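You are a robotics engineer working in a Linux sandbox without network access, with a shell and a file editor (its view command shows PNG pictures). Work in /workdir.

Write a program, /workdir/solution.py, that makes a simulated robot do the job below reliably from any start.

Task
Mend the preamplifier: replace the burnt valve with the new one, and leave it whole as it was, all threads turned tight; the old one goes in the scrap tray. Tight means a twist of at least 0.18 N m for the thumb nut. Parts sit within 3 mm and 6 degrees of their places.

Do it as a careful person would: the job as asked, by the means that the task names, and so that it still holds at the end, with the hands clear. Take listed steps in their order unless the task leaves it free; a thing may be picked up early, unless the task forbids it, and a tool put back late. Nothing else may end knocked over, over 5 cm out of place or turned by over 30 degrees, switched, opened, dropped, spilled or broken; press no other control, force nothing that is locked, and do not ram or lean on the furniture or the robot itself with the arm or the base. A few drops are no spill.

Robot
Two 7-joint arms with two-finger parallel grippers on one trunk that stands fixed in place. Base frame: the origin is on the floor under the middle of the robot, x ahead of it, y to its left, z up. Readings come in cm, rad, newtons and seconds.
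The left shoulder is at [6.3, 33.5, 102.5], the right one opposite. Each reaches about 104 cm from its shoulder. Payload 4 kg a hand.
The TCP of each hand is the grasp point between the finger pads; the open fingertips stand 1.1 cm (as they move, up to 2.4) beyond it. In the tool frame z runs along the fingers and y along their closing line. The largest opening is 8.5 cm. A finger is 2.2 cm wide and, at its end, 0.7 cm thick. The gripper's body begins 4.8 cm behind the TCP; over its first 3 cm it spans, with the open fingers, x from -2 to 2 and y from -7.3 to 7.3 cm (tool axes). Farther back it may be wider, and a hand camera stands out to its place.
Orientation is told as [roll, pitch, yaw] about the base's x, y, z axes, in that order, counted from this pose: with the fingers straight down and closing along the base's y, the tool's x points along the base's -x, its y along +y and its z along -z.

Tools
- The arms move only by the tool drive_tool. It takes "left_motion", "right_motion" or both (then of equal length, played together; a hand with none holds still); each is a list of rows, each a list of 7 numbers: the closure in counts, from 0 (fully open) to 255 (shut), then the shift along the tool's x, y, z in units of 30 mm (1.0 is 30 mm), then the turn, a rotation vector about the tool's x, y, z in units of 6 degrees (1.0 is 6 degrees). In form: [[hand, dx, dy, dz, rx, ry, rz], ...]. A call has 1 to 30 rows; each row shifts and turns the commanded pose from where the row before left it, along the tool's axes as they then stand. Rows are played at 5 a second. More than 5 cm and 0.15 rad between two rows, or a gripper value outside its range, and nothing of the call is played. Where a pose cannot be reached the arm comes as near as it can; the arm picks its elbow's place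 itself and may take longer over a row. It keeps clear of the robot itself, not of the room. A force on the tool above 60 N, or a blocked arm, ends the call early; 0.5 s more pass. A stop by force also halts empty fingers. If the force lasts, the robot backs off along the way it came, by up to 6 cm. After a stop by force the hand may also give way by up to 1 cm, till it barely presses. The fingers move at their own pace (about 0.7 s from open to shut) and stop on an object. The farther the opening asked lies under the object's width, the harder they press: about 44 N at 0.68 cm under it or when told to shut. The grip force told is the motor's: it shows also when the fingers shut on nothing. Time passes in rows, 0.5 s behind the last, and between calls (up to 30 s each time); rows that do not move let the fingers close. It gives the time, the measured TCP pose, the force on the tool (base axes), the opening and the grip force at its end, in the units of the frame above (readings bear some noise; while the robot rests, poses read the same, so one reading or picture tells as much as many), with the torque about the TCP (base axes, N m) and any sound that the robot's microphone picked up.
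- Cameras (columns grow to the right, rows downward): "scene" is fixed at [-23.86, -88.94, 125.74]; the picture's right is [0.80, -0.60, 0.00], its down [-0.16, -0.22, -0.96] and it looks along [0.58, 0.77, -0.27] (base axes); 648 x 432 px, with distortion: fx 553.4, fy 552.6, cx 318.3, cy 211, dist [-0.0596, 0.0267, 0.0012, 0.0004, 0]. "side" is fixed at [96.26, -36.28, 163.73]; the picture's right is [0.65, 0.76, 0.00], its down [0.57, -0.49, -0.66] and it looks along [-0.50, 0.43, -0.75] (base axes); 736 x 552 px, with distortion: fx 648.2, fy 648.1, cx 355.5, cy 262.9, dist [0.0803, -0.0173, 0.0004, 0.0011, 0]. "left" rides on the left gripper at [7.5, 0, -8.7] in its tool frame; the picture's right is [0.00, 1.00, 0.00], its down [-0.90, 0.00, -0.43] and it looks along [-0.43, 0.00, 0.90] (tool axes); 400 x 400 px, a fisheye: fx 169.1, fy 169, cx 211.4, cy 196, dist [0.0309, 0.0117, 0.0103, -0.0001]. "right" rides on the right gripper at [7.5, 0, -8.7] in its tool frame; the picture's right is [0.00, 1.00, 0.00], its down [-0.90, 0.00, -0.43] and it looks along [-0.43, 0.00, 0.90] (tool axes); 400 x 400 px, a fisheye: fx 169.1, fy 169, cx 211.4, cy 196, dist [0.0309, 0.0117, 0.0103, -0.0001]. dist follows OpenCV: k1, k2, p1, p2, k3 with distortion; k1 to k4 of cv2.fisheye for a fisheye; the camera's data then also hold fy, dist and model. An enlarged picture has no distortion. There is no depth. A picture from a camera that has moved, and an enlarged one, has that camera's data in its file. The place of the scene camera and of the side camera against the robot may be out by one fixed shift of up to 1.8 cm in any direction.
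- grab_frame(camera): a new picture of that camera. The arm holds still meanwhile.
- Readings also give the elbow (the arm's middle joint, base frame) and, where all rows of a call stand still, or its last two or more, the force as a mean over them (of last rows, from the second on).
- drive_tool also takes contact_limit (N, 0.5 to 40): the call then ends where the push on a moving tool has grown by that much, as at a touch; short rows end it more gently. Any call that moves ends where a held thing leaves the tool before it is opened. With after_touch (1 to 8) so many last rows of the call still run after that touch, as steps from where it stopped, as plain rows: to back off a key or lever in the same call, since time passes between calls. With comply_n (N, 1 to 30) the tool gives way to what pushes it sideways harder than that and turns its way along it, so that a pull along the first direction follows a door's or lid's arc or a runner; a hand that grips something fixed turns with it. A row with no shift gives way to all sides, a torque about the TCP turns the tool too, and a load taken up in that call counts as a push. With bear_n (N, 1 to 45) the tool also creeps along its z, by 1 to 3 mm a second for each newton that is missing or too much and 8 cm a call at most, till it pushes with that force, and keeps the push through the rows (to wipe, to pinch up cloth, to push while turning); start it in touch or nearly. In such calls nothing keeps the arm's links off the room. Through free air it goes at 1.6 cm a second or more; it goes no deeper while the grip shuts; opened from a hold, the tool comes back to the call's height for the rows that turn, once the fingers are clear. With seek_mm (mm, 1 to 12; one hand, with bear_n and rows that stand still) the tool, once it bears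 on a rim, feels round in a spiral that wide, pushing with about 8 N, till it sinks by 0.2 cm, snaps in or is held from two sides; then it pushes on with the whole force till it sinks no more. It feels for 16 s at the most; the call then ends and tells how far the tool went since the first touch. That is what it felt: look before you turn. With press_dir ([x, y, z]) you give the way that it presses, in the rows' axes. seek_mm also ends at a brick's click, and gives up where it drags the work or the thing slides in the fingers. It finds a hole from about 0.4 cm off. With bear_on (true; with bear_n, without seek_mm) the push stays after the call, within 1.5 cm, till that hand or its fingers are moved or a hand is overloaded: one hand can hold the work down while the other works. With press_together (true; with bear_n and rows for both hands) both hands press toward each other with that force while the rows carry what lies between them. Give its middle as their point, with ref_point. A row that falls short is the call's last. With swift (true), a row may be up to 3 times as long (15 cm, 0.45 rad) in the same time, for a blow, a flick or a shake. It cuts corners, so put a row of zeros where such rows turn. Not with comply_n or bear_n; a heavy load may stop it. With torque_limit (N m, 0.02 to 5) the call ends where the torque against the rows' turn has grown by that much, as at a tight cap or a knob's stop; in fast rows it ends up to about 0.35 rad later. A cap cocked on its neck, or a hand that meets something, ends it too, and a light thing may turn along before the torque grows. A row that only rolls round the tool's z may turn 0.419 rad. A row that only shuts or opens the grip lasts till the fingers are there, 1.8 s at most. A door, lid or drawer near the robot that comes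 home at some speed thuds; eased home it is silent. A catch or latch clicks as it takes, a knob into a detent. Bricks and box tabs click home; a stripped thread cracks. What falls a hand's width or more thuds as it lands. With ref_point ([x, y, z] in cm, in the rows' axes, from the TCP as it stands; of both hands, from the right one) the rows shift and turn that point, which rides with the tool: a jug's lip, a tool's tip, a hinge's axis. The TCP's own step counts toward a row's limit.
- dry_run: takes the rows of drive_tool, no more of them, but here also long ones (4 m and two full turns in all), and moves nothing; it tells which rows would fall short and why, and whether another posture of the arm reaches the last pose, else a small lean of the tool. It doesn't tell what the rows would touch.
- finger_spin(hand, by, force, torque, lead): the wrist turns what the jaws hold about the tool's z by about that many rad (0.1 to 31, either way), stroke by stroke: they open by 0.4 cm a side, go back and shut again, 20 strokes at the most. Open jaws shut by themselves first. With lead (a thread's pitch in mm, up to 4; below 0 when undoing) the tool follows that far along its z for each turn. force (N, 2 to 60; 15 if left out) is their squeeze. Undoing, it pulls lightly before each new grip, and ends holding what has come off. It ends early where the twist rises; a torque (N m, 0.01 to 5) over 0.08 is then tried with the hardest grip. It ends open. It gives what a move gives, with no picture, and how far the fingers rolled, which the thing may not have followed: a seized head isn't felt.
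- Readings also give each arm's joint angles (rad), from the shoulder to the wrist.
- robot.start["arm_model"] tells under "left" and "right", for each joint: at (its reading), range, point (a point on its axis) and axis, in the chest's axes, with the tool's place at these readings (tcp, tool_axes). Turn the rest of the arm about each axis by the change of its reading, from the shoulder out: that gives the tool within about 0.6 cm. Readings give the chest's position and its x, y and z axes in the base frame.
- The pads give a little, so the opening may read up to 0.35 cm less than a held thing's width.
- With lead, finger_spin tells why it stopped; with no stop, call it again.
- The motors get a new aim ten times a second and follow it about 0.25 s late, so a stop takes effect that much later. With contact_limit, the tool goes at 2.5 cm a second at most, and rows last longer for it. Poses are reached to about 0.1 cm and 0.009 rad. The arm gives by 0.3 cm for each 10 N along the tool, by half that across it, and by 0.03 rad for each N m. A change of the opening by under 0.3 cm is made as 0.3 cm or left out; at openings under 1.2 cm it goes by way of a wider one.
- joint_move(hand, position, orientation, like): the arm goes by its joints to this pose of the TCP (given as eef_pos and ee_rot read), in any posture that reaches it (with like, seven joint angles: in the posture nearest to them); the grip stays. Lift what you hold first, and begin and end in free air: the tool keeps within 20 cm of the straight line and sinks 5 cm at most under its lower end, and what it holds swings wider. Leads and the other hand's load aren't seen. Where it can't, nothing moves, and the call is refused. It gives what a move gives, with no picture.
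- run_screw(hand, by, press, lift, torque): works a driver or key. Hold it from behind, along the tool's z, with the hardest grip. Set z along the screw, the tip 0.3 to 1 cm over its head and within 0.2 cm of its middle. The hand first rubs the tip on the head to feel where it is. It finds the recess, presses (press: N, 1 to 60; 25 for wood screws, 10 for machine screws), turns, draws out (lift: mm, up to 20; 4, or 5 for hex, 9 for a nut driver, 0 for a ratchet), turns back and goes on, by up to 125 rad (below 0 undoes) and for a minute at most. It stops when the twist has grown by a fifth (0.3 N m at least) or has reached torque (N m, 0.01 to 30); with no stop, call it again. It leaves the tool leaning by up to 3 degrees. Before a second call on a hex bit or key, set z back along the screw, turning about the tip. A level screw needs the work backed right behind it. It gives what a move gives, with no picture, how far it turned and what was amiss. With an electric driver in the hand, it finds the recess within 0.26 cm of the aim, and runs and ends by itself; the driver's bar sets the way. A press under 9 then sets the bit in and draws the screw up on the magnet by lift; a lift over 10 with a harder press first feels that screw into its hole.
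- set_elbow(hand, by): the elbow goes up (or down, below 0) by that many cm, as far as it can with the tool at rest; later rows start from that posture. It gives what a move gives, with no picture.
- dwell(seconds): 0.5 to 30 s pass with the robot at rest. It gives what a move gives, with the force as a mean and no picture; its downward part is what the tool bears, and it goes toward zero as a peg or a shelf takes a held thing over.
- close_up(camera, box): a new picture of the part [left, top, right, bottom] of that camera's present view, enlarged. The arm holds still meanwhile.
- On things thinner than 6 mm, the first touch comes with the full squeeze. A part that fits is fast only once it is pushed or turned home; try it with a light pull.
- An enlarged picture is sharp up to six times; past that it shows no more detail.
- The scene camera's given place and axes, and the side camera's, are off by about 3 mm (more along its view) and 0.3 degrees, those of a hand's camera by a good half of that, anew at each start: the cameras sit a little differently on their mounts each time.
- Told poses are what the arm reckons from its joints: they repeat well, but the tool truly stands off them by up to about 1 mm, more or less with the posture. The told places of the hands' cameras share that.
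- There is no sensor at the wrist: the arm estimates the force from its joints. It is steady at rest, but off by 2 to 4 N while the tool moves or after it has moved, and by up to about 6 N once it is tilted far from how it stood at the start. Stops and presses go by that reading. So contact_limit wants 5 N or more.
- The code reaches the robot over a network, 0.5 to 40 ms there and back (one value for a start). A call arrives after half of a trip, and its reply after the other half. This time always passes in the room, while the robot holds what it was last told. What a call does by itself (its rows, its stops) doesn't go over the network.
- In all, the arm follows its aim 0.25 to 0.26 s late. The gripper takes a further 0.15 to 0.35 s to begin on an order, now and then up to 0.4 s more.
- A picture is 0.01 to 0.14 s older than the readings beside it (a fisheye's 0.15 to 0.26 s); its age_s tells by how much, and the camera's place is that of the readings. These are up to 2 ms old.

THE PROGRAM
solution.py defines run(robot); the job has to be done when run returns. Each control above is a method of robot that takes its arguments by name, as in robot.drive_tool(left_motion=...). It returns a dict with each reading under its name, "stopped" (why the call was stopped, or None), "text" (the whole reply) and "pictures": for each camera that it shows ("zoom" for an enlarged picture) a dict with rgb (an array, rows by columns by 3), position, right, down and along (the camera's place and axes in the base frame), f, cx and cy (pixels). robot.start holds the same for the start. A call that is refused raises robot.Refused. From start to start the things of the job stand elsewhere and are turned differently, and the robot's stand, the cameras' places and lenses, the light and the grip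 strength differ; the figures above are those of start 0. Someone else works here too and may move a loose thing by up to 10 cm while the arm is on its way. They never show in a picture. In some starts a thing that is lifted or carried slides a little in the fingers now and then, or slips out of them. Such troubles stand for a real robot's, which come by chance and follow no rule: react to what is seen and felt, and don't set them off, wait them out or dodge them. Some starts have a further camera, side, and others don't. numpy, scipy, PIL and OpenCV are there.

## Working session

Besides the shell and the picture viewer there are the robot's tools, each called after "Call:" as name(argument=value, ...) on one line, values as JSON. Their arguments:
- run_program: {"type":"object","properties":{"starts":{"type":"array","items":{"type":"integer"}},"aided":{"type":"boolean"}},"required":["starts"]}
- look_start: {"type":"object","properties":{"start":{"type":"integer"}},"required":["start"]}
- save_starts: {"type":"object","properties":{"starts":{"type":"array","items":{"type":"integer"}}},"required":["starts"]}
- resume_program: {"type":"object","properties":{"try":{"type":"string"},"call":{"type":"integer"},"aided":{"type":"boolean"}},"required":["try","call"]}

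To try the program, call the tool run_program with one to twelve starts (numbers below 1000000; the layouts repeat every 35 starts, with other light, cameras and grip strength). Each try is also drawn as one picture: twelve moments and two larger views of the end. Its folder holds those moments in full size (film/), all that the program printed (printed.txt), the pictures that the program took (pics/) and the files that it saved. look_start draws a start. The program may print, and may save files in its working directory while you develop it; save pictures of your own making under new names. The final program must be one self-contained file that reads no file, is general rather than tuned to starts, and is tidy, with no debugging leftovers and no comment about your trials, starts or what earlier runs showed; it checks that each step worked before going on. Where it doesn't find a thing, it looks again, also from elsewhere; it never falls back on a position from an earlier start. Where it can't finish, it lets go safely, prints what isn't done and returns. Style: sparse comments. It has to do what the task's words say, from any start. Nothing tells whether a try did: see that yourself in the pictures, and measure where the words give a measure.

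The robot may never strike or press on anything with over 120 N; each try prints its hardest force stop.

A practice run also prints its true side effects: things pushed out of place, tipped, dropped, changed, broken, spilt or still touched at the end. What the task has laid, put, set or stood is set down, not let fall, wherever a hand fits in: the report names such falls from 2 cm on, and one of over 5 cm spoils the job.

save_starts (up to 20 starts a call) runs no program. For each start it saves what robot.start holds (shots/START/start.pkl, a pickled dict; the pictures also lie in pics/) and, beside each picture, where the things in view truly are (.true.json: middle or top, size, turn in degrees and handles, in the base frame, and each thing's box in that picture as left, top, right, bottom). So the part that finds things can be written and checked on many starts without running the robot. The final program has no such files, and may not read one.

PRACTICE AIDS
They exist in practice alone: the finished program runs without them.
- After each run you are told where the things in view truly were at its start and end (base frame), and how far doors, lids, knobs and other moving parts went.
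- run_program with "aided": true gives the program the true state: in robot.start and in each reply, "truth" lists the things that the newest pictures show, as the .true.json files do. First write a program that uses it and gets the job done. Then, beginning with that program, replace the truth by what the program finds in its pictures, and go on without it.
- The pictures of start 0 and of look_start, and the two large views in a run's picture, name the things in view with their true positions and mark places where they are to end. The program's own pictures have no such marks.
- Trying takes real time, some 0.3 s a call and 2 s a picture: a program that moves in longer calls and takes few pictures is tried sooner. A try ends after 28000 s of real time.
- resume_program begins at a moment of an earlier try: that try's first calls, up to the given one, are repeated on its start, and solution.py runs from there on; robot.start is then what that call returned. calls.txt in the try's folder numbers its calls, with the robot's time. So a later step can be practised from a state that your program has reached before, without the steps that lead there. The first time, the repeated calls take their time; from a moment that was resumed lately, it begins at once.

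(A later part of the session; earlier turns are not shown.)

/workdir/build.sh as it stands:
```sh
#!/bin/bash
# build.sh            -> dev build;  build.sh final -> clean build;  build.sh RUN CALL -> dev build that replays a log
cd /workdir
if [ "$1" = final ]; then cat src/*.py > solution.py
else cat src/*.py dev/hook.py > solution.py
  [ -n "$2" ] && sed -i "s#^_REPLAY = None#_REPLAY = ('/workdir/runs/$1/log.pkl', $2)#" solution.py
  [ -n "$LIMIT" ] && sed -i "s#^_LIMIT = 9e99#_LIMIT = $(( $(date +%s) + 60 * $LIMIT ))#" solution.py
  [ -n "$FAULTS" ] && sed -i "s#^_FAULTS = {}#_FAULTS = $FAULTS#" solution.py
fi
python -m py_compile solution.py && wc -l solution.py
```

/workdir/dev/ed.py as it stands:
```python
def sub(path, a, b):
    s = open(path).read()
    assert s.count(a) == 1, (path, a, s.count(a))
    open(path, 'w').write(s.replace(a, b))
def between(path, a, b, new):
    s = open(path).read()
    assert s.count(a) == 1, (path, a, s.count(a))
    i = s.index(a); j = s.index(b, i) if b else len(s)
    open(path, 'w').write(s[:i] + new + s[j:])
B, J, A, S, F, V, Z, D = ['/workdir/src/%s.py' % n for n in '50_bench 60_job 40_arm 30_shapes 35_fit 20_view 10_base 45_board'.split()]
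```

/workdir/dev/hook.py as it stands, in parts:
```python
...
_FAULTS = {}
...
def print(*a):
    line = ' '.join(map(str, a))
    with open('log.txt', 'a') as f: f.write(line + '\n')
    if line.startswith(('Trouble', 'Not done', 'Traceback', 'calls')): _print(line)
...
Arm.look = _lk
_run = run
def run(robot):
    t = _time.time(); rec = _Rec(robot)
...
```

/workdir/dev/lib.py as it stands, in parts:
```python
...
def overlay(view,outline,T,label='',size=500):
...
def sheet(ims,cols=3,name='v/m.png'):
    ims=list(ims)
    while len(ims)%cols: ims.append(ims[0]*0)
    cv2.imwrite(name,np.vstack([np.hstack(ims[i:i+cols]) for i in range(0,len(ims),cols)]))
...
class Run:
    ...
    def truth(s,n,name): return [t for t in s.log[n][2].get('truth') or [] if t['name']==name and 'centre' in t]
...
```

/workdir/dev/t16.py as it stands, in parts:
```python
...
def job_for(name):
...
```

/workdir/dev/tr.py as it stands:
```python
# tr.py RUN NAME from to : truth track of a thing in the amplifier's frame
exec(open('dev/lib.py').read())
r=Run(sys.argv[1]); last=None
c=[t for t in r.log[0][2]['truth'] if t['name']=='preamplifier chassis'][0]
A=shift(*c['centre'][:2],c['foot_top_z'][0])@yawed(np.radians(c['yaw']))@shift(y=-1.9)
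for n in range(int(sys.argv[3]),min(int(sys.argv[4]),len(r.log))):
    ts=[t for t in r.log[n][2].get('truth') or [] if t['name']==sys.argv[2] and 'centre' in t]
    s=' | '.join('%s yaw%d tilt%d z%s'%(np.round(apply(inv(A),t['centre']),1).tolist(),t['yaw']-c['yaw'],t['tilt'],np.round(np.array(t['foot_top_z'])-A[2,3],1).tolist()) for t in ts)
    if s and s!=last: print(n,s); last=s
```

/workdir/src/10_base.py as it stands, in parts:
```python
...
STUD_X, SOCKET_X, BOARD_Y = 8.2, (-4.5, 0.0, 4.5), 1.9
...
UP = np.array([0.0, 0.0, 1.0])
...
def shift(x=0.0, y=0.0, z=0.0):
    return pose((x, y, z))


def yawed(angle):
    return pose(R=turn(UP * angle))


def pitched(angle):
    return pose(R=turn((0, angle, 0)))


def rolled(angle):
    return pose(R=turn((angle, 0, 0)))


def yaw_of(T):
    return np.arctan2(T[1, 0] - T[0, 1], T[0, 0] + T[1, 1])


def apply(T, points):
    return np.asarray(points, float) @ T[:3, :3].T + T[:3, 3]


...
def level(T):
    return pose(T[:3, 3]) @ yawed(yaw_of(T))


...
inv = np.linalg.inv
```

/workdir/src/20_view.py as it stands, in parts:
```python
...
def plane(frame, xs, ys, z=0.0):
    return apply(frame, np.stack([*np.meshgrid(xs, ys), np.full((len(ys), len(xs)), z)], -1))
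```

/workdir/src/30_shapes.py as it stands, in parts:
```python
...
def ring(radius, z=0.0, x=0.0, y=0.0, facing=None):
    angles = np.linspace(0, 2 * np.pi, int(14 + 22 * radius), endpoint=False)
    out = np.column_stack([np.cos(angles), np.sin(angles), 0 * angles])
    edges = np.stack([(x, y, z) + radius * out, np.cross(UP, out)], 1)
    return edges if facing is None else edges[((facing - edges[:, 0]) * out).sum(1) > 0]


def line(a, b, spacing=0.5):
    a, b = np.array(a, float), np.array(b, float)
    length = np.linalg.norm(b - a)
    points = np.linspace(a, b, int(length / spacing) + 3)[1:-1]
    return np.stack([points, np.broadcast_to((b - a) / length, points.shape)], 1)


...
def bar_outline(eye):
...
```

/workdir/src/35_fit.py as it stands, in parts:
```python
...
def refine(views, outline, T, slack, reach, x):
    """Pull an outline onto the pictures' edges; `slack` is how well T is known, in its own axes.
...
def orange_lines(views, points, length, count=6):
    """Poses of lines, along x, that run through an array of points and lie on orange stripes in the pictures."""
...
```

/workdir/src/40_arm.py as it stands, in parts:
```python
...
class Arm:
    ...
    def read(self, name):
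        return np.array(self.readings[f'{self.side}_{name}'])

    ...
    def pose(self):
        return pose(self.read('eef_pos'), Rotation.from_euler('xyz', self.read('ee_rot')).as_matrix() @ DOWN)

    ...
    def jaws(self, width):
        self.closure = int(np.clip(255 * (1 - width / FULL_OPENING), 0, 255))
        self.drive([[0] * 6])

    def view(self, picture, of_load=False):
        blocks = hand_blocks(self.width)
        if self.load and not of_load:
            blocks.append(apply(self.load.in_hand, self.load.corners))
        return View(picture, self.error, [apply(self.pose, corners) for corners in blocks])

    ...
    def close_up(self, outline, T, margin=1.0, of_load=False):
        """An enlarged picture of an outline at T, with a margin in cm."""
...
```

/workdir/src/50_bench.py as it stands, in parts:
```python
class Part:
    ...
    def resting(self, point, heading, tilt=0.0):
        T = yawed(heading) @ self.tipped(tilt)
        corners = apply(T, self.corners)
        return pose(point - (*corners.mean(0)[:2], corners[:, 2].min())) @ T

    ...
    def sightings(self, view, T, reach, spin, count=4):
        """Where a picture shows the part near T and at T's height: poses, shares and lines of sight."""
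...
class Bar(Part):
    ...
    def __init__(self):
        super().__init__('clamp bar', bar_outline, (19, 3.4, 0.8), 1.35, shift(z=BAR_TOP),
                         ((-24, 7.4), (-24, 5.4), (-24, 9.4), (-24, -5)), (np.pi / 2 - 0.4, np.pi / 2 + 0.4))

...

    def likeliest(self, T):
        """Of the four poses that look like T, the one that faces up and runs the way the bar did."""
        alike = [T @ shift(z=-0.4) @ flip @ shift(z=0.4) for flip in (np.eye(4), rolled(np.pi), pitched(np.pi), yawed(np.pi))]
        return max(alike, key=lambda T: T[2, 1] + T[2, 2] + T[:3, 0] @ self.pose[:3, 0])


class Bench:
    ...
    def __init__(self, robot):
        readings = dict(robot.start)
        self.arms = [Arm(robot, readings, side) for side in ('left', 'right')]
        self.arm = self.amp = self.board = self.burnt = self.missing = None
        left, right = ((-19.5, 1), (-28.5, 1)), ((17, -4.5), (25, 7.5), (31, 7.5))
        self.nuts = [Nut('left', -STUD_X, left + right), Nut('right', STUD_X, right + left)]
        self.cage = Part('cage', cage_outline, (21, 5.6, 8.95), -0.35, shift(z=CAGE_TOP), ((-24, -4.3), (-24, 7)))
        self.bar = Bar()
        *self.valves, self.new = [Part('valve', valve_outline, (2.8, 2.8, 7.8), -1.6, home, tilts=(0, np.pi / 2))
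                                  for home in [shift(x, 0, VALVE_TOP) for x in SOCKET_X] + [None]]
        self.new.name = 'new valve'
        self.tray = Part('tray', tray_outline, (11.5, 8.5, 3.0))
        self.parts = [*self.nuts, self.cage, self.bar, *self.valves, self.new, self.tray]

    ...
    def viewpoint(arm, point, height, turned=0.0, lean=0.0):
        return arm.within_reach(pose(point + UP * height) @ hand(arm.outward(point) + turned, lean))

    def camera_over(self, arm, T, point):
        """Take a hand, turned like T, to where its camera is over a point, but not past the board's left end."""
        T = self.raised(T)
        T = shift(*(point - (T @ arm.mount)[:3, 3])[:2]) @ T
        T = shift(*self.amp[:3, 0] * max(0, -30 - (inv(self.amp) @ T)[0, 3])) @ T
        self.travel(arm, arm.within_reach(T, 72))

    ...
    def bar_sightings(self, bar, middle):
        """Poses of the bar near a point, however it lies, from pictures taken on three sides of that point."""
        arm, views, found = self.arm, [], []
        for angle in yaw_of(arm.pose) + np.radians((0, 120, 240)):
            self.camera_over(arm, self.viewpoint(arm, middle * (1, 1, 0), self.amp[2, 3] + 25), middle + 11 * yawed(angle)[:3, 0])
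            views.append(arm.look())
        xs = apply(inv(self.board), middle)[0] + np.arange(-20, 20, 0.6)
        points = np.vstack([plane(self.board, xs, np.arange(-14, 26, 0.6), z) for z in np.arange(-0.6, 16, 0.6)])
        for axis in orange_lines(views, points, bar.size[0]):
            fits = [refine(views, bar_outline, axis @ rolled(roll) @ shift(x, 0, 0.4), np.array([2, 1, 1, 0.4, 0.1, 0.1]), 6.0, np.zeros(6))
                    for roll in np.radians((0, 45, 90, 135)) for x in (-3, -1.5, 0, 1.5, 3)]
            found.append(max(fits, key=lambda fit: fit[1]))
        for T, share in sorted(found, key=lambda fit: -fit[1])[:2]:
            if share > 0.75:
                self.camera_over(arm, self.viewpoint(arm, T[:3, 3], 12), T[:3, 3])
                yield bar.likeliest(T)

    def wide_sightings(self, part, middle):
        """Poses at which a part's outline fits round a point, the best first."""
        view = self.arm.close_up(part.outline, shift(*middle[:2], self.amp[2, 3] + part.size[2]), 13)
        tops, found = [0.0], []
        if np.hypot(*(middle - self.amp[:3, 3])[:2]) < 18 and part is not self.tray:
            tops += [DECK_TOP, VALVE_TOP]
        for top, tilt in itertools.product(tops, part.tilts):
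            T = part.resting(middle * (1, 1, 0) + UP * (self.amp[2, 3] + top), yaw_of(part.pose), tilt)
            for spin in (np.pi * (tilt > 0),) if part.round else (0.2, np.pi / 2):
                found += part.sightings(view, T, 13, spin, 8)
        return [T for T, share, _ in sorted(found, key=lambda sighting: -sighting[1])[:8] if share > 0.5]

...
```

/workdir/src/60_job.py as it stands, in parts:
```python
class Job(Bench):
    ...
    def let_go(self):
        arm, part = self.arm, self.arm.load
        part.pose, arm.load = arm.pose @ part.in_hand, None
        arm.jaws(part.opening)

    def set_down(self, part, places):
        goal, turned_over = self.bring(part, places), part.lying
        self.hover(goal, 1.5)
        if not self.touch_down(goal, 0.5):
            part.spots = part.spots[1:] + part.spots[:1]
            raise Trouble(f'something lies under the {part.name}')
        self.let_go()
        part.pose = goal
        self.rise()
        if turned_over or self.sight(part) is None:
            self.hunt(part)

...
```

```bash
cd /workdir && grep -n -B22 'fingers missed' runs/034_start29/log.txt | cut -c1-200; grep -n 'BAR\|Trouble\|LOC' runs/034_start29/log.txt | cut -c1-170
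```

```text
56-   #71 l drive n1  p[69.16, 24.48, 95.58] w1.68 F[-0.5, 0.5, 0.4] q[0.2, 0.9, 0.2, 0.8, -0.2, 1.5, 0.1]
57-  BAR #71 [-23.98, 13.21, -0.23] y-0.67 t-2.8,3.5 pitch 3 ([-24.0, 13.1, -0.2], 19)
58-  fit #73 sight:hunt [76.54, 23.39, 77.51] y-88.18 t0.0,-0.0 share [0.88, 0.88] moved [0.04, -0.1, 0.21] y0.49 t0.0,0.0 | clamp bar err[0.04, -0.01, -0.39] tilt19
59-   #74 l drive n12  p[75.8, 28.45, 95.95] w1.68 F[-1.2, -0.2, 0.2] q[-0.1, 1.1, -0.1, 0.4, -0.1, 1.6, 1.5]
60-   #75 l drive n1  p[75.77, 28.47, 95.84] w1.68 F[-1.3, -0.1, 0.1] q[-0.1, 1.1, -0.1, 0.4, -0.1, 1.6, 1.5]
61-   #76 l drive n1  p[75.77, 28.47, 95.85] w4.28 F[-1.3, 0.0, 0.2] q[-0.1, 1.1, -0.1, 0.4, -0.1, 1.6, 1.5]
62-  fit #78 sight:locate [76.51, 23.42, 77.55] y-88.26 t0.0,-0.0 share [0.85, 0.85] moved [-0.04, -0.03, 0.25] y-0.08 t0.0,-0.0 | clamp bar err[0.01, 0.02, -0.35] tilt19
63-   #79 l drive n1  p[75.77, 28.47, 95.84] w4.28 F[-1.3, -0.1, 0.1] q[-0.1, 1.1, -0.1, 0.4, -0.1, 1.6, 1.5]
64-   #80 l drive n2  p[76.43, 23.49, 95.99] w4.28 F[-0.6, 0.4, 0.6] q[0.0, 1.1, -0.1, 0.2, -0.1, 1.7, 1.5]
65-   #81 l drive n30 {'contact_limit': 8.0} p[76.33, 23.49, 81.32] w4.28 F[-0.2, 0.0, 1.1] q[-0.0, 1.2, -0.1, 0.6, -0.2, 1.3, 1.6]
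66-   #82 l drive n1  p[76.4, 23.42, 81.29] w4.28 F[-0.5, 0.2, 0.6] q[-0.0, 1.2, -0.1, 0.7, -0.2, 1.3, 1.6]
67-  fit #84 sight:locate [76.54, 23.42, 77.29] y-88.44 t0.0,-0.0 share [0.81, 0.81] moved [0.01, 0.03, -0.0] y-0.17 t0.0,0.0 | clamp bar err[0.04, 0.02, -0.61] tilt19
68-  LOC #84 clamp bar True [76.54, 23.42, 77.3] y-88.44 t3.4,2.9 by [0.01, 0.04, 0.0] clamp bar err[0.04, 0.02, -0.6]
69-   #85 l drive n1  p[76.54, 23.51, 81.32] w4.28 F[-1.0, 0.1, 0.3] q[-0.0, 1.2, -0.1, 0.7, -0.2, 1.3, 1.6]
70-   #86 l drive n4 {'contact_limit': 8.0} p[76.45, 23.53, 79.46] w4.28 F[0.0, 0.6, 0.1] q[-0.0, 1.2, -0.1, 0.7, -0.2, 1.2, 1.6]
71-   #87 l drive n1  p[76.58, 23.54, 79.6] w4.28 F[-0.5, 1.0, -0.1] q[-0.0, 1.2, -0.1, 0.7, -0.2, 1.2, 1.6]
72-   #88 l drive n7 {'contact_limit': 6.0} p[76.57, 23.43, 79.48] w4.32 F[-1.0, 0.7, 1.2] q[0.0, 1.2, -0.1, 0.7, -0.2, 1.2, 1.6] stopped=stopped in row 5 (left hand): the force on the tool changed by
73-   #89 l drive n1  p[76.5, 23.56, 79.84] w4.28 F[-0.3, 0.2, 0.1] q[-0.0, 1.2, -0.1, 0.7, -0.2, 1.2, 1.6]
74-   #90 l drive n1  p[76.47, 23.48, 79.72] w4.28 F[-0.8, 0.4, 0.8] q[-0.0, 1.2, -0.1, 0.7, -0.2, 1.2, 1.6]
75-   #91 l drive n1  p[76.47, 23.48, 79.81] w4.28 F[-1.1, 0.7, 0.1] q[-0.0, 1.2, -0.1, 0.7, -0.2, 1.2, 1.6]
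76-   #92 l drive n1  p[76.5, 23.6, 79.81] w4.28 F[-1.6, 0.7, 0.6] q[-0.0, 1.2, -0.1, 0.7, -0.2, 1.2, 1.6]
77-   #93 l drive n1  p[76.5, 23.57, 79.76] w0.00 F[-1.8, 1.4, 0.7] q[-0.0, 1.2, -0.1, 0.7, -0.2, 1.2, 1.6]
78:Trouble: the fingers missed the clamp bar.
12:  BAR #18 [-22.67, 14.81, 0.76] y2.04 t2.5,-57.2 pitch -0 ([-22.6, 14.6, 0.6], 90)
14:Trouble none: bar at [-22.61, 14.36, 0.74] y1.79 t2.2,-57.2
24:  LOC #31 clamp bar True [77.81, 22.09, 77.87] y-86.14 t-57.1,-4.3 by [-0.0, 0.01, 0.0] clamp bar err[-0.29, -0.01, -1.53]
57:  BAR #71 [-23.98, 13.21, -0.23] y-0.67 t-2.8,3.5 pitch 3 ([-24.0, 13.1, -0.2], 19)
68:  LOC #84 clamp bar True [76.54, 23.42, 77.3] y-88.44 t3.4,2.9 by [0.01, 0.04, 0.0] clamp bar err[0.04, 0.02, -0.6]
78:Trouble: the fingers missed the clamp bar.
85:  LOC #101 clamp bar False [77.85, 23.44, 77.3] y-89.06 t3.5,2.9 by [1.31, 0.02, 0.0] clamp bar err[-0.15, 0.04, 0.5]
86:Trouble: no hand can get at the clamp bar.
96:  BAR none 106 ([-23.9, 14.6, -0.7], 0)
105:  BAR none 120 ([-23.9, 14.6, -0.7], 0)
114:  BAR none 134 ([-23.9, 14.6, -0.7], 0)
125:  BAR #161 [-23.93, 14.71, -0.65] y-0.39 t0.2,-2.8 pitch -0 ([-23.9, 14.6, -0.7], 0)
127:Trouble: no hand can get at the clamp bar.
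137:  BAR none 168 ([-23.9, 14.6, -0.7], 0)
146:  BAR none 182 ([-23.9, 14.6, -0.7], 0)
157:  BAR #209 [-24.11, 11.85, 2.98] y47.97 t5.0,-52.9 pitch 39 ([-23.9, 14.6, -0.7], 0)
159:  BAR none 196 ([-23.9, 14.6, -0.7], 0)
171:  BAR #228 [-23.92, 14.71, -0.59] y-0.29 t0.3,-3.0 pitch -0 ([-23.9, 14.6, -0.7], 0)
173:Trouble: no hand can get at the clamp bar.
185:  BAR none 237 ([-23.9, 14.6, -0.7], 0)
194:  BAR none 251 ([-23.9, 14.6, -0.7], 0)
205:  BAR #278 [-23.9, 13.92, 0.12] y-0.03 t1.3,-22.3 pitch -1 ([-23.9, 14.6, -0.7], 0)
217:  LOC #292 clamp bar True [77.86, 23.35, 77.05] y-87.88 t-22.2,-2.1 by [-0.09, 0.03, -0.57] clamp bar err[-0.14, -0.05, 0.25]
221:Trouble: something is in the way of the left hand.
235:  LOC #311 clamp bar True [77.9, 23.35, 77.05] y-88.42 t-22.2,-1.9 by [0.04, -0.0, 0.0] clamp bar err[-0.1, -0.05, 0.25]
240:Trouble: the left hand falls short.
253:  LOC #330 clamp bar True [77.93, 23.36, 77.05] y-87.99 t-22.2,-2.1 by [0.03, 0.01, 0.0] clamp bar err[-0.07, -0.04, 0.25]
257:Trouble: something is in the way of the left hand.
270:  LOC #348 clamp bar True [77.85, 23.3, 77.05] y-87.62 t-22.2,-2.2 by [-0.08, -0.05, 0.0] clamp bar err[-0.15, -0.1, 0.25]
274:Trouble: something is in the way of the left hand.
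275:Trouble none: False
```

```bash
cd /workdir && sed -n 25,46p runs/034_start29/log.txt | cut -c1-200; python dev/tr.py 034_start29 "clamp bar" 38 60 | cut -c1-160
```

```text
   #32 l drive n1  p[77.96, 22.11, 82.73] w1.68 F[-0.8, 0.0, 0.0] q[0.1, 1.1, -0.1, 0.7, 0.0, 1.2, 1.4]
   #33 l drive n4 {'contact_limit': 8.0} p[77.95, 22.04, 80.86] w1.68 F[-0.4, 0.1, 1.2] q[0.1, 1.1, -0.1, 0.7, 0.0, 1.1, 1.4]
   #34 l drive n1  p[77.97, 22.11, 80.96] w1.68 F[-0.6, -0.1, 0.6] q[0.1, 1.1, -0.1, 0.7, 0.0, 1.1, 1.4]
   #35 l drive n7 {'contact_limit': 6.0} p[78.02, 22.04, 79.77] w1.68 F[0.0, 0.0, 1.8] q[0.1, 1.1, -0.1, 0.7, 0.0, 1.1, 1.4]
   #36 l drive n1  p[77.98, 22.04, 80.22] w1.68 F[-0.8, 0.3, 0.0] q[0.1, 1.1, -0.1, 0.7, 0.0, 1.1, 1.4]
   #37 l drive n1  p[77.98, 22.04, 80.22] w0.80 F[-0.8, 0.4, 0.2] q[0.1, 1.1, -0.1, 0.7, 0.0, 1.1, 1.4]
   #38 l drive n8  p[77.95, 22.14, 83.2] w0.80 F[-1.5, 0.2, -1.2] q[0.1, 1.1, -0.1, 0.7, 0.0, 1.2, 1.4]
   #39 l drive n8  p[77.84, 22.2, 97.45] w0.80 F[0.0, -0.5, -1.1] q[0.1, 1.1, -0.1, 0.3, 0.0, 1.6, 1.4]
   #40 l drive n4  p[71.9, 23.28, 97.06] w0.80 F[0.1, -0.4, 0.1] q[0.1, 0.6, -0.1, 1.3, 0.0, 0.8, 1.4]
   #41 l drive n1  p[71.93, 23.21, 97.21] w0.80 F[-0.2, -0.6, 0.3] q[0.1, 0.6, -0.1, 1.3, 0.0, 0.8, 1.4]
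  fit #43 sight_load [72.44, 23.32, 95.05] y-88.36 t-52.7,-1.8 share [0.94, 0.94] moved [-0.01, -0.02, -0.16] y-0.08 t-0.1,-0.0 | clamp bar err[-0.36, 0.02, -1.55] tilt113
   #44 l drive n30 {'contact_limit': 8.0} p[71.97, 23.17, 82.4] w0.80 F[-1.7, -0.1, 0.9] q[0.1, 0.8, -0.1, 1.5, 0.1, 0.4, 1.4]
   #45 l drive n1  p[71.97, 23.15, 82.48] w0.80 F[-1.5, -0.3, 0.0] q[0.1, 0.8, -0.1, 1.5, 0.1, 0.4, 1.4]
  fit #47 sight_load [72.38, 23.24, 80.36] y-87.46 t-52.7,-1.9 share [0.98, 0.98, 0.98] moved [-0.01, 0.03, -0.09] y0.02 t0.2,0.0 | clamp bar err[-0.42, 0.04, -1.64] tilt113
   #48 l drive n1  p[72.07, 23.13, 82.34] w0.80 F[-0.8, -0.8, 0.1] q[0.1, 0.8, -0.1, 1.5, 0.1, 0.5, 1.4]
   #49 l drive n1  p[72.03, 23.18, 82.3] w0.80 F[-0.6, -0.4, 0.1] q[0.1, 0.8, -0.1, 1.5, 0.1, 0.5, 1.4]
   #50 l drive n1  p[72.01, 23.23, 82.27] w0.80 F[-0.9, -0.6, 0.1] q[0.1, 0.8, -0.1, 1.5, 0.1, 0.4, 1.4]
   #51 l drive n1  p[72.01, 23.23, 82.25] w0.80 F[-0.5, -0.1, 0.0] q[0.1, 0.8, -0.1, 1.5, 0.1, 0.4, 1.4]
   #52 l drive n11 {'contact_limit': 6.0} p[71.97, 23.2, 80.89] w0.80 F[-0.4, 0.2, -0.1] q[0.1, 0.8, -0.1, 1.5, 0.1, 0.4, 1.4] stopped=stopped in row 11 (left hand): the force on the tool changed by a
   #53 l drive n1  p[71.97, 23.21, 80.87] w1.68 F[-0.9, 0.1, -0.1] q[0.1, 0.8, -0.1, 1.5, 0.1, 0.4, 1.4]
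   #54 l drive n5  p[71.94, 23.23, 96.34] w1.68 F[-0.1, -0.5, -0.1] q[0.1, 0.6, -0.1, 1.3, 0.1, 0.8, 1.4]
   #55 l drive n1  p[71.91, 23.23, 96.41] w1.68 F[-0.2, -0.4, 0.1] q[0.1, 0.6, -0.1, 1.3, 0.1, 0.8, 1.4]
38 [-22.7, 14.8, 3.8] yaw3 tilt97 z[2.1, 5.6]
39 [-22.8, 14.8, 18.1] yaw3 tilt98 z[16.3, 19.8]
40 [-24.1, 9.4, 17.8] yaw0 tilt113 z[16.0, 19.7]
41 [-24.0, 9.4, 18.0] yaw0 tilt113 z[16.3, 19.8]
43 [-24.0, 9.4, 18.0] yaw0 tilt113 z[16.3, 19.7]
44 [-23.9, 9.5, 3.2] yaw0 tilt113 z[1.5, 5.0]
45 [-23.8, 9.5, 3.3] yaw0 tilt113 z[1.4, 5.1]
46 [-23.9, 9.4, 3.2] yaw0 tilt113 z[1.4, 5.1]
48 [-23.8, 9.5, 3.1] yaw0 tilt112 z[1.4, 4.9]
49 [-23.9, 9.5, 3.1] yaw0 tilt112 z[1.3, 4.8]
50 [-23.9, 9.5, 3.0] yaw0 tilt113 z[1.2, 4.9]
51 [-23.9, 9.5, 3.0] yaw0 tilt113 z[1.3, 4.8]
52 [-23.9, 9.5, 1.7] yaw0 tilt113 z[0.0, 3.4]
53 [-24.0, 9.2, 1.7] yaw0 tilt121 z[0.0, 3.3]
54 [-23.9, 13.1, 0.0] yaw0 tilt19 z[-0.9, 1.0]
```

```bash
cd /workdir && python - <<'EOF'
exec(open('dev/ed.py').read())
between(S,'def bar_outline(eye):','def valve_outline','''def bar_outline(eye):
    middle, half = -0.4 * UP, np.array([9.5, 1.7, 0.4])
    sight, edges = eye - middle, []
    for (a, b, c), (s, t) in itertools.product(((0, 1, 2), (1, 2, 0), (2, 0, 1)), itertools.product((-1, 1), repeat=2)):
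        if (s * sight[a] > half[a]) != (t * sight[b] > half[b]):
            ends = np.zeros((2, 3))
            ends[:, a], ends[:, b], ends[:, c] = s, t, (-1, 1)
            edges.append(line(*middle + half * ends, 0.5 if c == 0 else 0.25))
    if abs(sight[2]) > 0.3 * abs(sight[1]):
        edges += [ring(1.08, 0.4 * np.sign(sight[2]) - 0.4, x)[::2] for x in SOCKET_X]
    return np.vstack(edges)


''')
EOF
cat > dev/t20.py <<'EOF'
__name__='x'; exec(open('dev/t16.py').read())
j=job_for(sys.argv[1]); r=Run(sys.argv[2]); looks=[f['n'] for f in r.fits if f['who']=='look']
ims=[]
groups=[looks[i:i+3] for i in range(0,len(looks)-2,3)]
for g in groups[:int(sys.argv[3])]:
    vs=[r.view(n) for n in g]; t=[t for n in g for t in r.truth(n,'clamp bar')]
    x0=np.mean([apply(inv(j.amp),v.eye)[0] for v in vs])
    pts=np.vstack([plane(j.board,x0+np.arange(-20,20,.6),np.arange(-14,26,.6),z) for z in np.arange(-0.6,16,.6)])
    found=[]
    for L in orange_lines(vs,pts,19):
        fits=[refine(vs,bar_outline,L@rolled(roll)@shift(x,0,.4),np.array([2,1,1,.4,.1,.1]),6.0,np.zeros(6)) for roll in np.radians(np.arange(0,180,30)) for x in (-3,-1.5,0,1.5,3)]
        found.append((*max(fits,key=lambda f:f[1]),L))
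    T,s,L=max(found,key=lambda f:f[1]); P=inv(j.amp)@T@shift(z=-.4)
    print(g,'true',t and (np.round(apply(inv(j.amp),t[0]['centre']),1),t[0]['tilt']),'got',np.round(P[:3,3],1),'tilt %.0f'%np.degrees(np.arccos(abs(P[2,2]))),np.round([f[1] for f in found],2),np.round([apply(inv(j.amp),f[2][:3,3]) for f in found[:2]],0).tolist())
    ims.append([overlay(v,bar_outline,T,'%d %.2f'%(n,s),440) for n,v in zip(g,vs)])
sheet(sum([ims[int(k)] for k in sys.argv[4:]],[]))
EOF
python dev/t20.py 030_start29 034_start29 14 1 2 3
```

```text
[8, 12, 16] true (array([-22.6,  14.6,   0.6]), 90) got [-22.9  14.8   0.2] tilt 87 [0.88 0.63 0.39 0.53 0.71 0.54] [[-23.0, 15.0, 0.0], [-29.0, 15.0, 2.0]]
[61, 65, 69] true (array([-24. ,  13.1,  -0.2]), 19) got [-24.   13.2   0. ] tilt 17 [0.94 0.44 0.96 0.43 0.49 0.44] [[-25.0, 14.0, -1.0], [-31.0, 14.0, -2.0]]
[109, 113, 117] true (array([-23.9,  14.6,  -0.7]), 0) got [-33.3  18.3   4.2] tilt 85 [0.51 0.5  0.53 0.54 0.53 0.51] [[-32.0, 15.0, -1.0], [-30.0, 14.0, 3.0]]
[123, 127, 131] true (array([-23.9,  14.6,  -0.7]), 0) got [-32.7  15.5  -8.3] tilt 77 [0.57 0.45 0.58 0.52 0.34 0.54] [[-42.0, 26.0, 6.0], [-46.0, 25.0, 5.0]]
[137, 141, 145] true (array([-23.9,  14.6,  -0.7]), 0) got [-24.   13.4  -1.6] tilt 69 [0.54 0.6  0.52 0.57 0.7  0.45] [[-33.0, 15.0, -2.0], [-30.0, 13.0, 3.0]]
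[151, 155, 159] true (array([-23.9,  14.6,  -0.7]), 0) got [-23.9  14.7  -0.5] tilt 7 [0.48 0.96 0.79 0.55 0.63 0.58] [[-30.0, 15.0, 0.0], [-25.0, 16.0, -1.0]]
[171, 175, 179] true (array([-23.9,  14.6,  -0.7]), 0) got [-27.3  16.   -1.1] tilt 88 [0.47 0.45 0.51 0.48 0.46 0.49] [[-32.0, 15.0, -2.0], [-33.0, 19.0, 8.0]]
[185, 189, 193] true (array([-23.9,  14.6,  -0.7]), 0) got [-21.4  15.9  -0.9] tilt 87 [0.49 0.53 0.44 0.52 0.57 0.48] [[-32.0, 15.0, -2.0], [-30.0, 14.0, 1.0]]
[199, 203, 207] true (array([-23.9,  14.6,  -0.7]), 0) got [-27.9  11.4   5.3] tilt 71 [0.55 0.74 0.63 0.43 0.46 0.55] [[-32.0, 15.0, -1.0], [-30.0, 13.0, 2.0]]
[218, 222, 226] true (array([-23.9,  14.6,  -0.7]), 0) got [-24.   15.   -1.3] tilt 9 [0.6  0.64 0.49 0.84 0.48 0.51] [[-28.0, 15.0, -0.0], [-23.0, 13.0, 2.0]]
[240, 244, 248] true (array([-23.9,  14.6,  -0.7]), 0) got [-24.   13.2  -1.4] tilt 88 [0.49 0.71 0.57 0.46 0.43 0.56] [[-31.0, 15.0, -1.0], [-24.0, 14.0, -1.0]]
[254, 258, 262] true (array([-23.9,  14.6,  -0.7]), 0) got [-26.4  12.9   1.3] tilt 88 [0.5  0.52 0.6  0.44 0.61 0.53] [[-32.0, 15.0, -2.0], [-31.0, 15.0, 1.0]]
[268, 272, 276] true (array([-23.9,  14.6,  -0.7]), 0) got [-23.8  14.3  -0.2] tilt 11 [0.54 0.87 0.64 0.55 0.53 0.54] [[-31.0, 15.0, -1.0], [-24.0, 14.0, -1.0]]
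```

View /workdir/v/m.png

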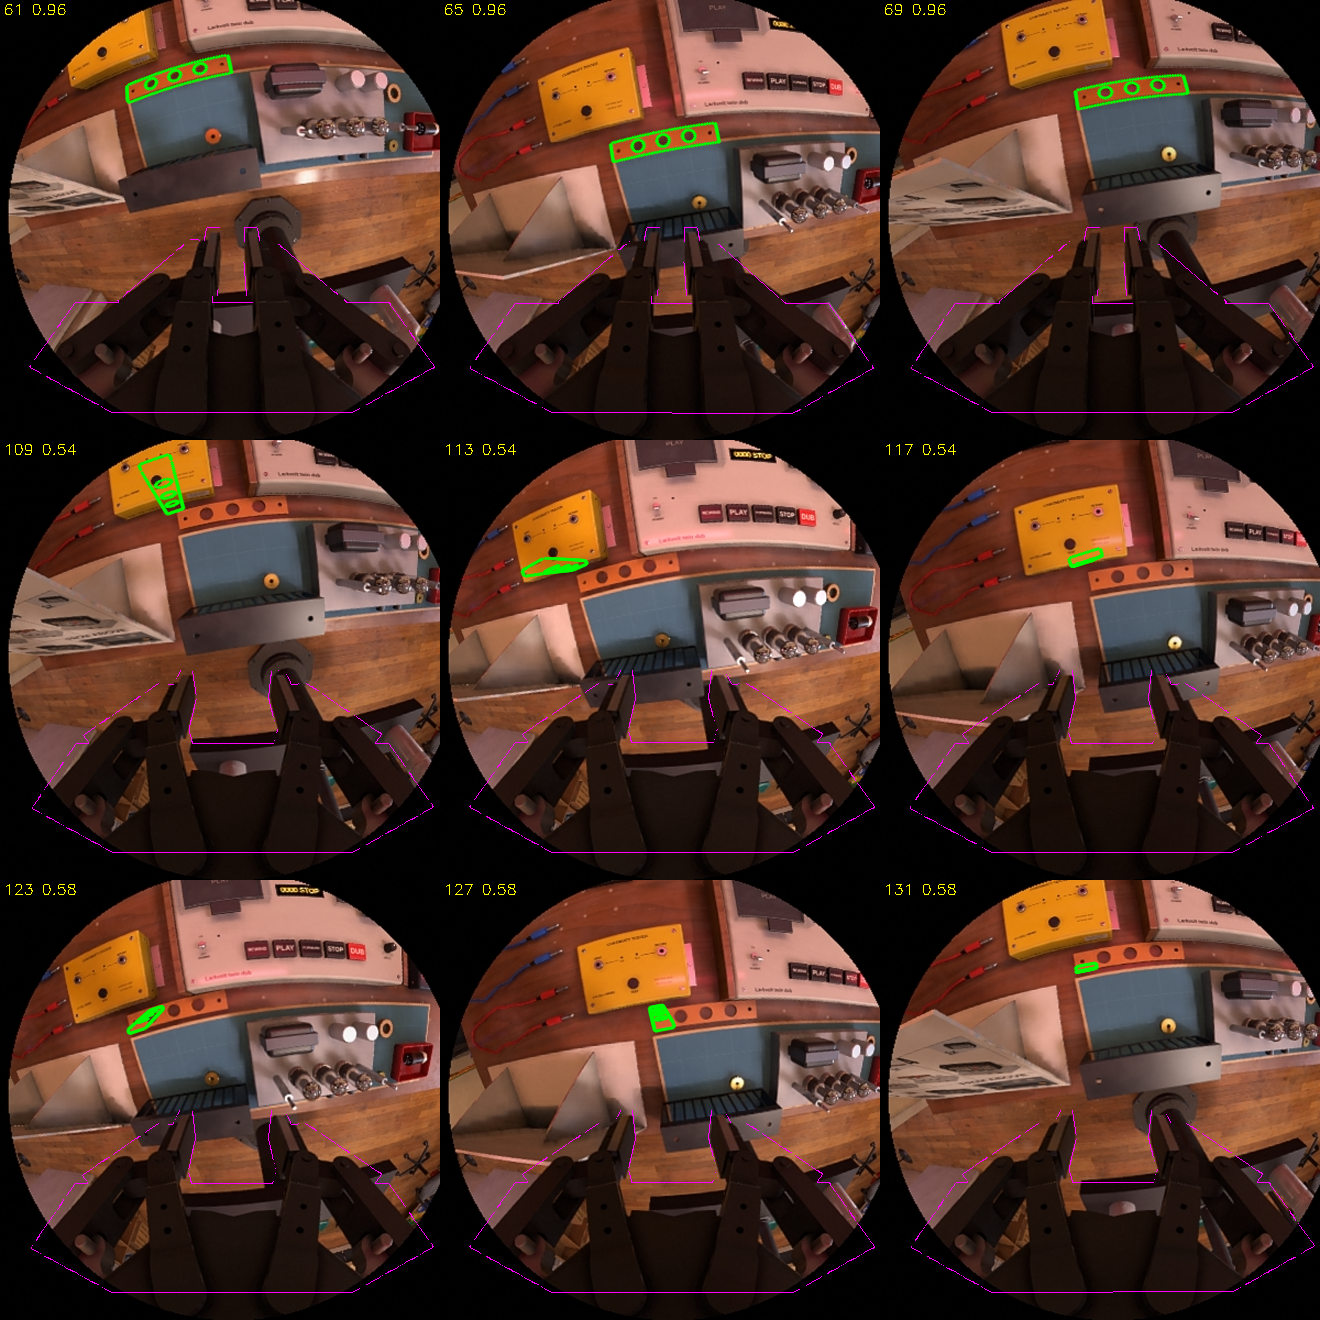

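```bash
cd /workdir && python - <<'EOF'
exec(open('dev/ed.py').read())
sub(B,'''    def likeliest(self, T):''','''    def fits(self, views, guesses):
        """The bar's poses in several pictures, with their shares, from guesses at its axis; the best first.

        Lying flat or on edge is likelier than any other roll."""
        def best(axis, rolls, shifts, loose):
            slack = np.array([2, 1, 1, loose, 0.1, 0.1])
            return max((refine(views, bar_outline, axis @ rolled(roll) @ shift(x, 0, 0.4), slack, 6.0, np.zeros(6))
                        for roll in np.radians(rolls) for x in shifts), key=lambda fit: fit[1])

        found = []
        rough = [best(axis, (0, 45, 90, 135), shifts, 0.3) for axis, shifts in guesses]
        for T, _ in sorted(rough, key=lambda fit: -fit[1])[:5]:
            x, y, z = T[:3, 0]
            axis = pose(apply(T, -0.4 * UP)) @ yawed(np.arctan2(y, x)) @ pitched(-np.arcsin(z))
            for rolls, loose, doubt in (((0, 90), 0.01, 0), (range(20, 180, 20), 0.15, 0.04)):
                T, share = best(axis, rolls, [0], loose)
                found.append((self.likeliest(T), share - doubt))
        return sorted(found, key=lambda fit: -fit[1])

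    def likeliest(self, T):''')
between(B,'''        for axis in orange_lines(views, points''','''    def wide_sightings(''','''        guesses = [(axis, (-3, -1.5, 0, 1.5, 3)) for axis in orange_lines(views, points, bar.size[0])]
        for view, tilt in itertools.product(views, (0, np.pi / 2)):
            T = bar.resting(middle * (1, 1, 0) + self.amp[2, 3] * UP, yaw_of(self.board), tilt)
            guesses += [(level(T @ shift(z=-0.4)), [0]) for T, _, _ in bar.sightings(view, T, 13, np.pi / 2, 6)]
        T, share = bar.fits(views, guesses)[0]
        if share > 0.75:
            self.camera_over(arm, self.viewpoint(arm, T[:3, 3], 12), T[:3, 3])
            yield T

''')
sub(B,"arm, views, found = self.arm, [], []","arm, views = self.arm, []")
EOF
cat > dev/t20.py <<'EOF'
__name__='x'; exec(open('dev/t16.py').read())
j=job_for(sys.argv[1]); r=Run(sys.argv[2]); looks=[f['n'] for f in r.fits if f['who']=='look' and f['n']>int(sys.argv[3])]
ims=[]; bar=j.bar; bar.pose=j.amp
groups=[looks[i:i+3] for i in range(0,len(looks)-2,3)]
def job(g):
    t0=time.time()
    vs=[r.view(n) for n in g]; t=[t for n in g for t in r.truth(n,'clamp bar')]
    middle=np.mean([v.eye for v in vs],0); x0=apply(inv(j.amp),middle)[0]
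    pts=np.vstack([plane(j.board,x0+np.arange(-20,20,.6),np.arange(-14,26,.6),z) for z in np.arange(-0.6,16,.6)])
    guesses = [(axis, (-3, -1.5, 0, 1.5, 3)) for axis in orange_lines(vs, pts, 19)]
    for view, tilt in itertools.product(vs, (0, np.pi / 2)):
        T = bar.resting(middle * (1, 1, 0) + j.amp[2, 3] * UP, yaw_of(j.board), tilt)
        guesses += [(level(T @ shift(z=-0.4)), [0]) for T, _, _ in bar.sightings(view, T, 13, np.pi / 2, 6)]
    found=bar.fits(vs,guesses)
    T,s=found[0]; P=inv(j.amp)@T@shift(z=-.4)
    print(g,'true',t and (np.round(apply(inv(j.amp),t[0]['centre']),1).tolist(),t[0]['tilt']),'got',np.round(P[:3,3],1),'tilt %.0f'%np.degrees(np.arccos(abs(P[2,2]))),np.round([f[1] for f in found[:6]],2),round(time.time()-t0))
    return [overlay(v,bar_outline,T,'%d %.2f'%(n,s),440) for n,v in zip(g,vs)]
from multiprocessing.pool import ThreadPool
ims=[job(g) for g in groups]
if sys.argv[4:]: sheet(sum([ims[int(k)] for k in sys.argv[4:]],[]))
EOF
nproc; time python dev/t20.py 030_start29 034_start29 0
```

```text
2
[8, 12, 16] true ([-22.6, 14.6, 0.6], 90) got [-22.7  14.8   0.9] tilt 90 [0.92 0.87 0.74 0.74 0.71 0.7 ] 10
[61, 65, 69] true ([-24.0, 13.1, -0.2], 19) got [-23.9  13.3  -0.1] tilt 0 [0.95 0.95 0.95 0.95 0.95 0.92] 10
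[109, 113, 117] true ([-23.9, 14.6, -0.7], 0) got [-23.9  14.7  -0.3] tilt 0 [0.98 0.98 0.98 0.94 0.94 0.94] 10
[123, 127, 131] true ([-23.9, 14.6, -0.7], 0) got [-23.9  14.6  -0.3] tilt 0 [0.98 0.98 0.98 0.95 0.95 0.95] 10
[137, 141, 145] true ([-23.9, 14.6, -0.7], 0) got [-17.5  11.4   1.5] tilt 82 [0.76 0.75 0.73 0.71 0.67 0.66] 10
[151, 155, 159] true ([-23.9, 14.6, -0.7], 0) got [-23.9  14.7  -0.6] tilt 0 [0.94 0.92 0.91 0.85 0.76 0.73] 10
[171, 175, 179] true ([-23.9, 14.6, -0.7], 0) got [-23.9  14.7  -0.4] tilt 0 [0.99 0.99 0.99 0.94 0.94 0.94] 10
[185, 189, 193] true ([-23.9, 14.6, -0.7], 0) got [-23.9  14.7  -0.3] tilt 0 [0.99 0.99 0.99 0.94 0.94 0.94] 10
[199, 203, 207] true ([-23.9, 14.6, -0.7], 0) got [-15.1  11.2   1.3] tilt 72 [0.84 0.83 0.82 0.79 0.79 0.76] 10
[218, 222, 226] true ([-23.9, 14.6, -0.7], 0) got [-23.9  14.7  -0.7] tilt 2 [0.94 0.9  0.76 0.75 0.73 0.71] 10
[240, 244, 248] true ([-23.9, 14.6, -0.7], 0) got [-23.9  14.6  -0.4] tilt 0 [0.99 0.99 0.99 0.94 0.94 0.94] 10
[254, 258, 262] true ([-23.9, 14.6, -0.7], 0) got [-23.9  14.6  -0.4] tilt 0 [0.98 0.98 0.98 0.94 0.94 0.94] 10
[268, 272, 276] true ([-23.9, 14.6, -0.7], 0) got [-23.9  14.6  -0.5] tilt 1 [0.93 0.91 0.69 0.65 0.63 0.61] 10
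real	2m10.737s
user	2m8.022s
sys	0m0.314s
```

```bash
cd /workdir && python - <<'EOF'
exec(open('dev/ed.py').read())
sub(B,'(range(20, 180, 20), 0.15, 0.04)','(range(20, 180, 20), 0.15, 0.02)')
between(B,'''        T, share = bar.fits(views, guesses)[0]''','''    def wide_sightings(''','''        T, share = bar.fits(views, guesses)[0]
        if share > 0.6:
            aside = 6 * T[2, 1] * np.sign(T[:3, 2] @ (arm.shoulder - T[:3, 3]) * (1, 1, 0))
            self.camera_over(arm, self.viewpoint(arm, T[:3, 3], 12), T[:3, 3] + aside * T[:3, 2])
            T, share, _ = next(bar.sightings(arm.close_up(bar_outline, T), T, 1.0, 0.1))
            if share > 0.78:
                yield T

''')
sub(B,"aside = 6 * T[2, 1] * np.sign(T[:3, 2] @ (arm.shoulder - T[:3, 3]) * (1, 1, 0))","aside = 6 * T[2, 1] * np.sign(T[:2, 2] @ (arm.shoulder - T[:3, 3])[:2])")
sub(B,"((-24, 7.4), (-24, 5.4), (-24, 9.4), (-24, -5))","((-24, 5.8), (-24, 7.6), (-24, 9.2), (-24, -5))")
sub(B,"((-24, -4.3), (-24, 7))","((-24, -4.8), (-24, 7))")
sub(B,"left, right = ((-19.5, 1), (-28.5, 1))","left, right = ((-19.5, 1.2), (-28.5, 1.2))")
sub(J,'''        self.let_go()
        part.pose = goal
''','''        self.let_go()
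        part.pose = goal
        if part is self.bar and part.lying:
            self.arm.jaws(6.5)
''')
sub('dev/hook.py','''_run = run
''','''_steps = Job.steps
def _s(self):
    for st in _steps(self):
        yield st
        if st[0] == 'take off the clamp bar':
            for _ in range(_FAULTS.get('loop', 0)):
                yield 'loop on', self.refit, self.bar
                yield 'loop off', self.put_aside, self.bar
Job.steps = _s
_run = run
''')
EOF
FAULTS="{'bar':(0.5,4),'nut':(0.1,1),'seed':1,'loop':1}" LIMIT=110 ./build.sh; cat dev/ev.py
```

```text
1595 solution.py
import sys,re,glob,os
# ev.py BATCH : events worth a look
for d in sorted(glob.glob('runs/%s*'%sys.argv[1])):
    f=d+'/log.txt' if os.path.exists(d+'/log.txt') else d+'/printed.txt'
    print('==',d); n=0; spins=[]
    for l in open(f):
        m=re.search(r'#(\d+)',l)
        if m: n=int(m[1])
        l=re.sub(r' t-?0\.0,-?0\.0| y-?0\.00| q\[.*?\]| tilt0','',l.strip()).replace(', ',',')
        if ' finge ' in l:
            spins.append(re.search(r'rolled=(\S+)',l)[1][:5]+('T' if 'twist' in l else 'H' if 'too hard' in l else 'O' if 'come off' in l else '?' if 'stopped' in l else '')); continue
        s=re.search(r'share \[([\d.]+)',l); show=False
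        if s and float(s[1])<0.62 and 'sightings:' not in l: show=True
        if l.startswith('LOC') and 'False' in l: show=True
        if 'sight_load' in l:
            m=re.search(r'moved \[(.*?)\](?: y\S+)?(?: t(\S+),)?',l); v=[abs(float(x)) for x in m[1].split(',')]
            show|=max(v)>0.3 or abs(float(m[2] or 0))>3
        if re.search('Trouble|Not done|Error|seek|Traceback',l) or ('heard' in l and not re.search('heard=(pop|snap)$',l)) or ('stopped' in l and 'as much as was asked' not in l) or ('stopped' in l and "8.0}" in l): show=True
        if show: print('  ',n,l[:190])
    print('   spins',' '.join(spins))
```

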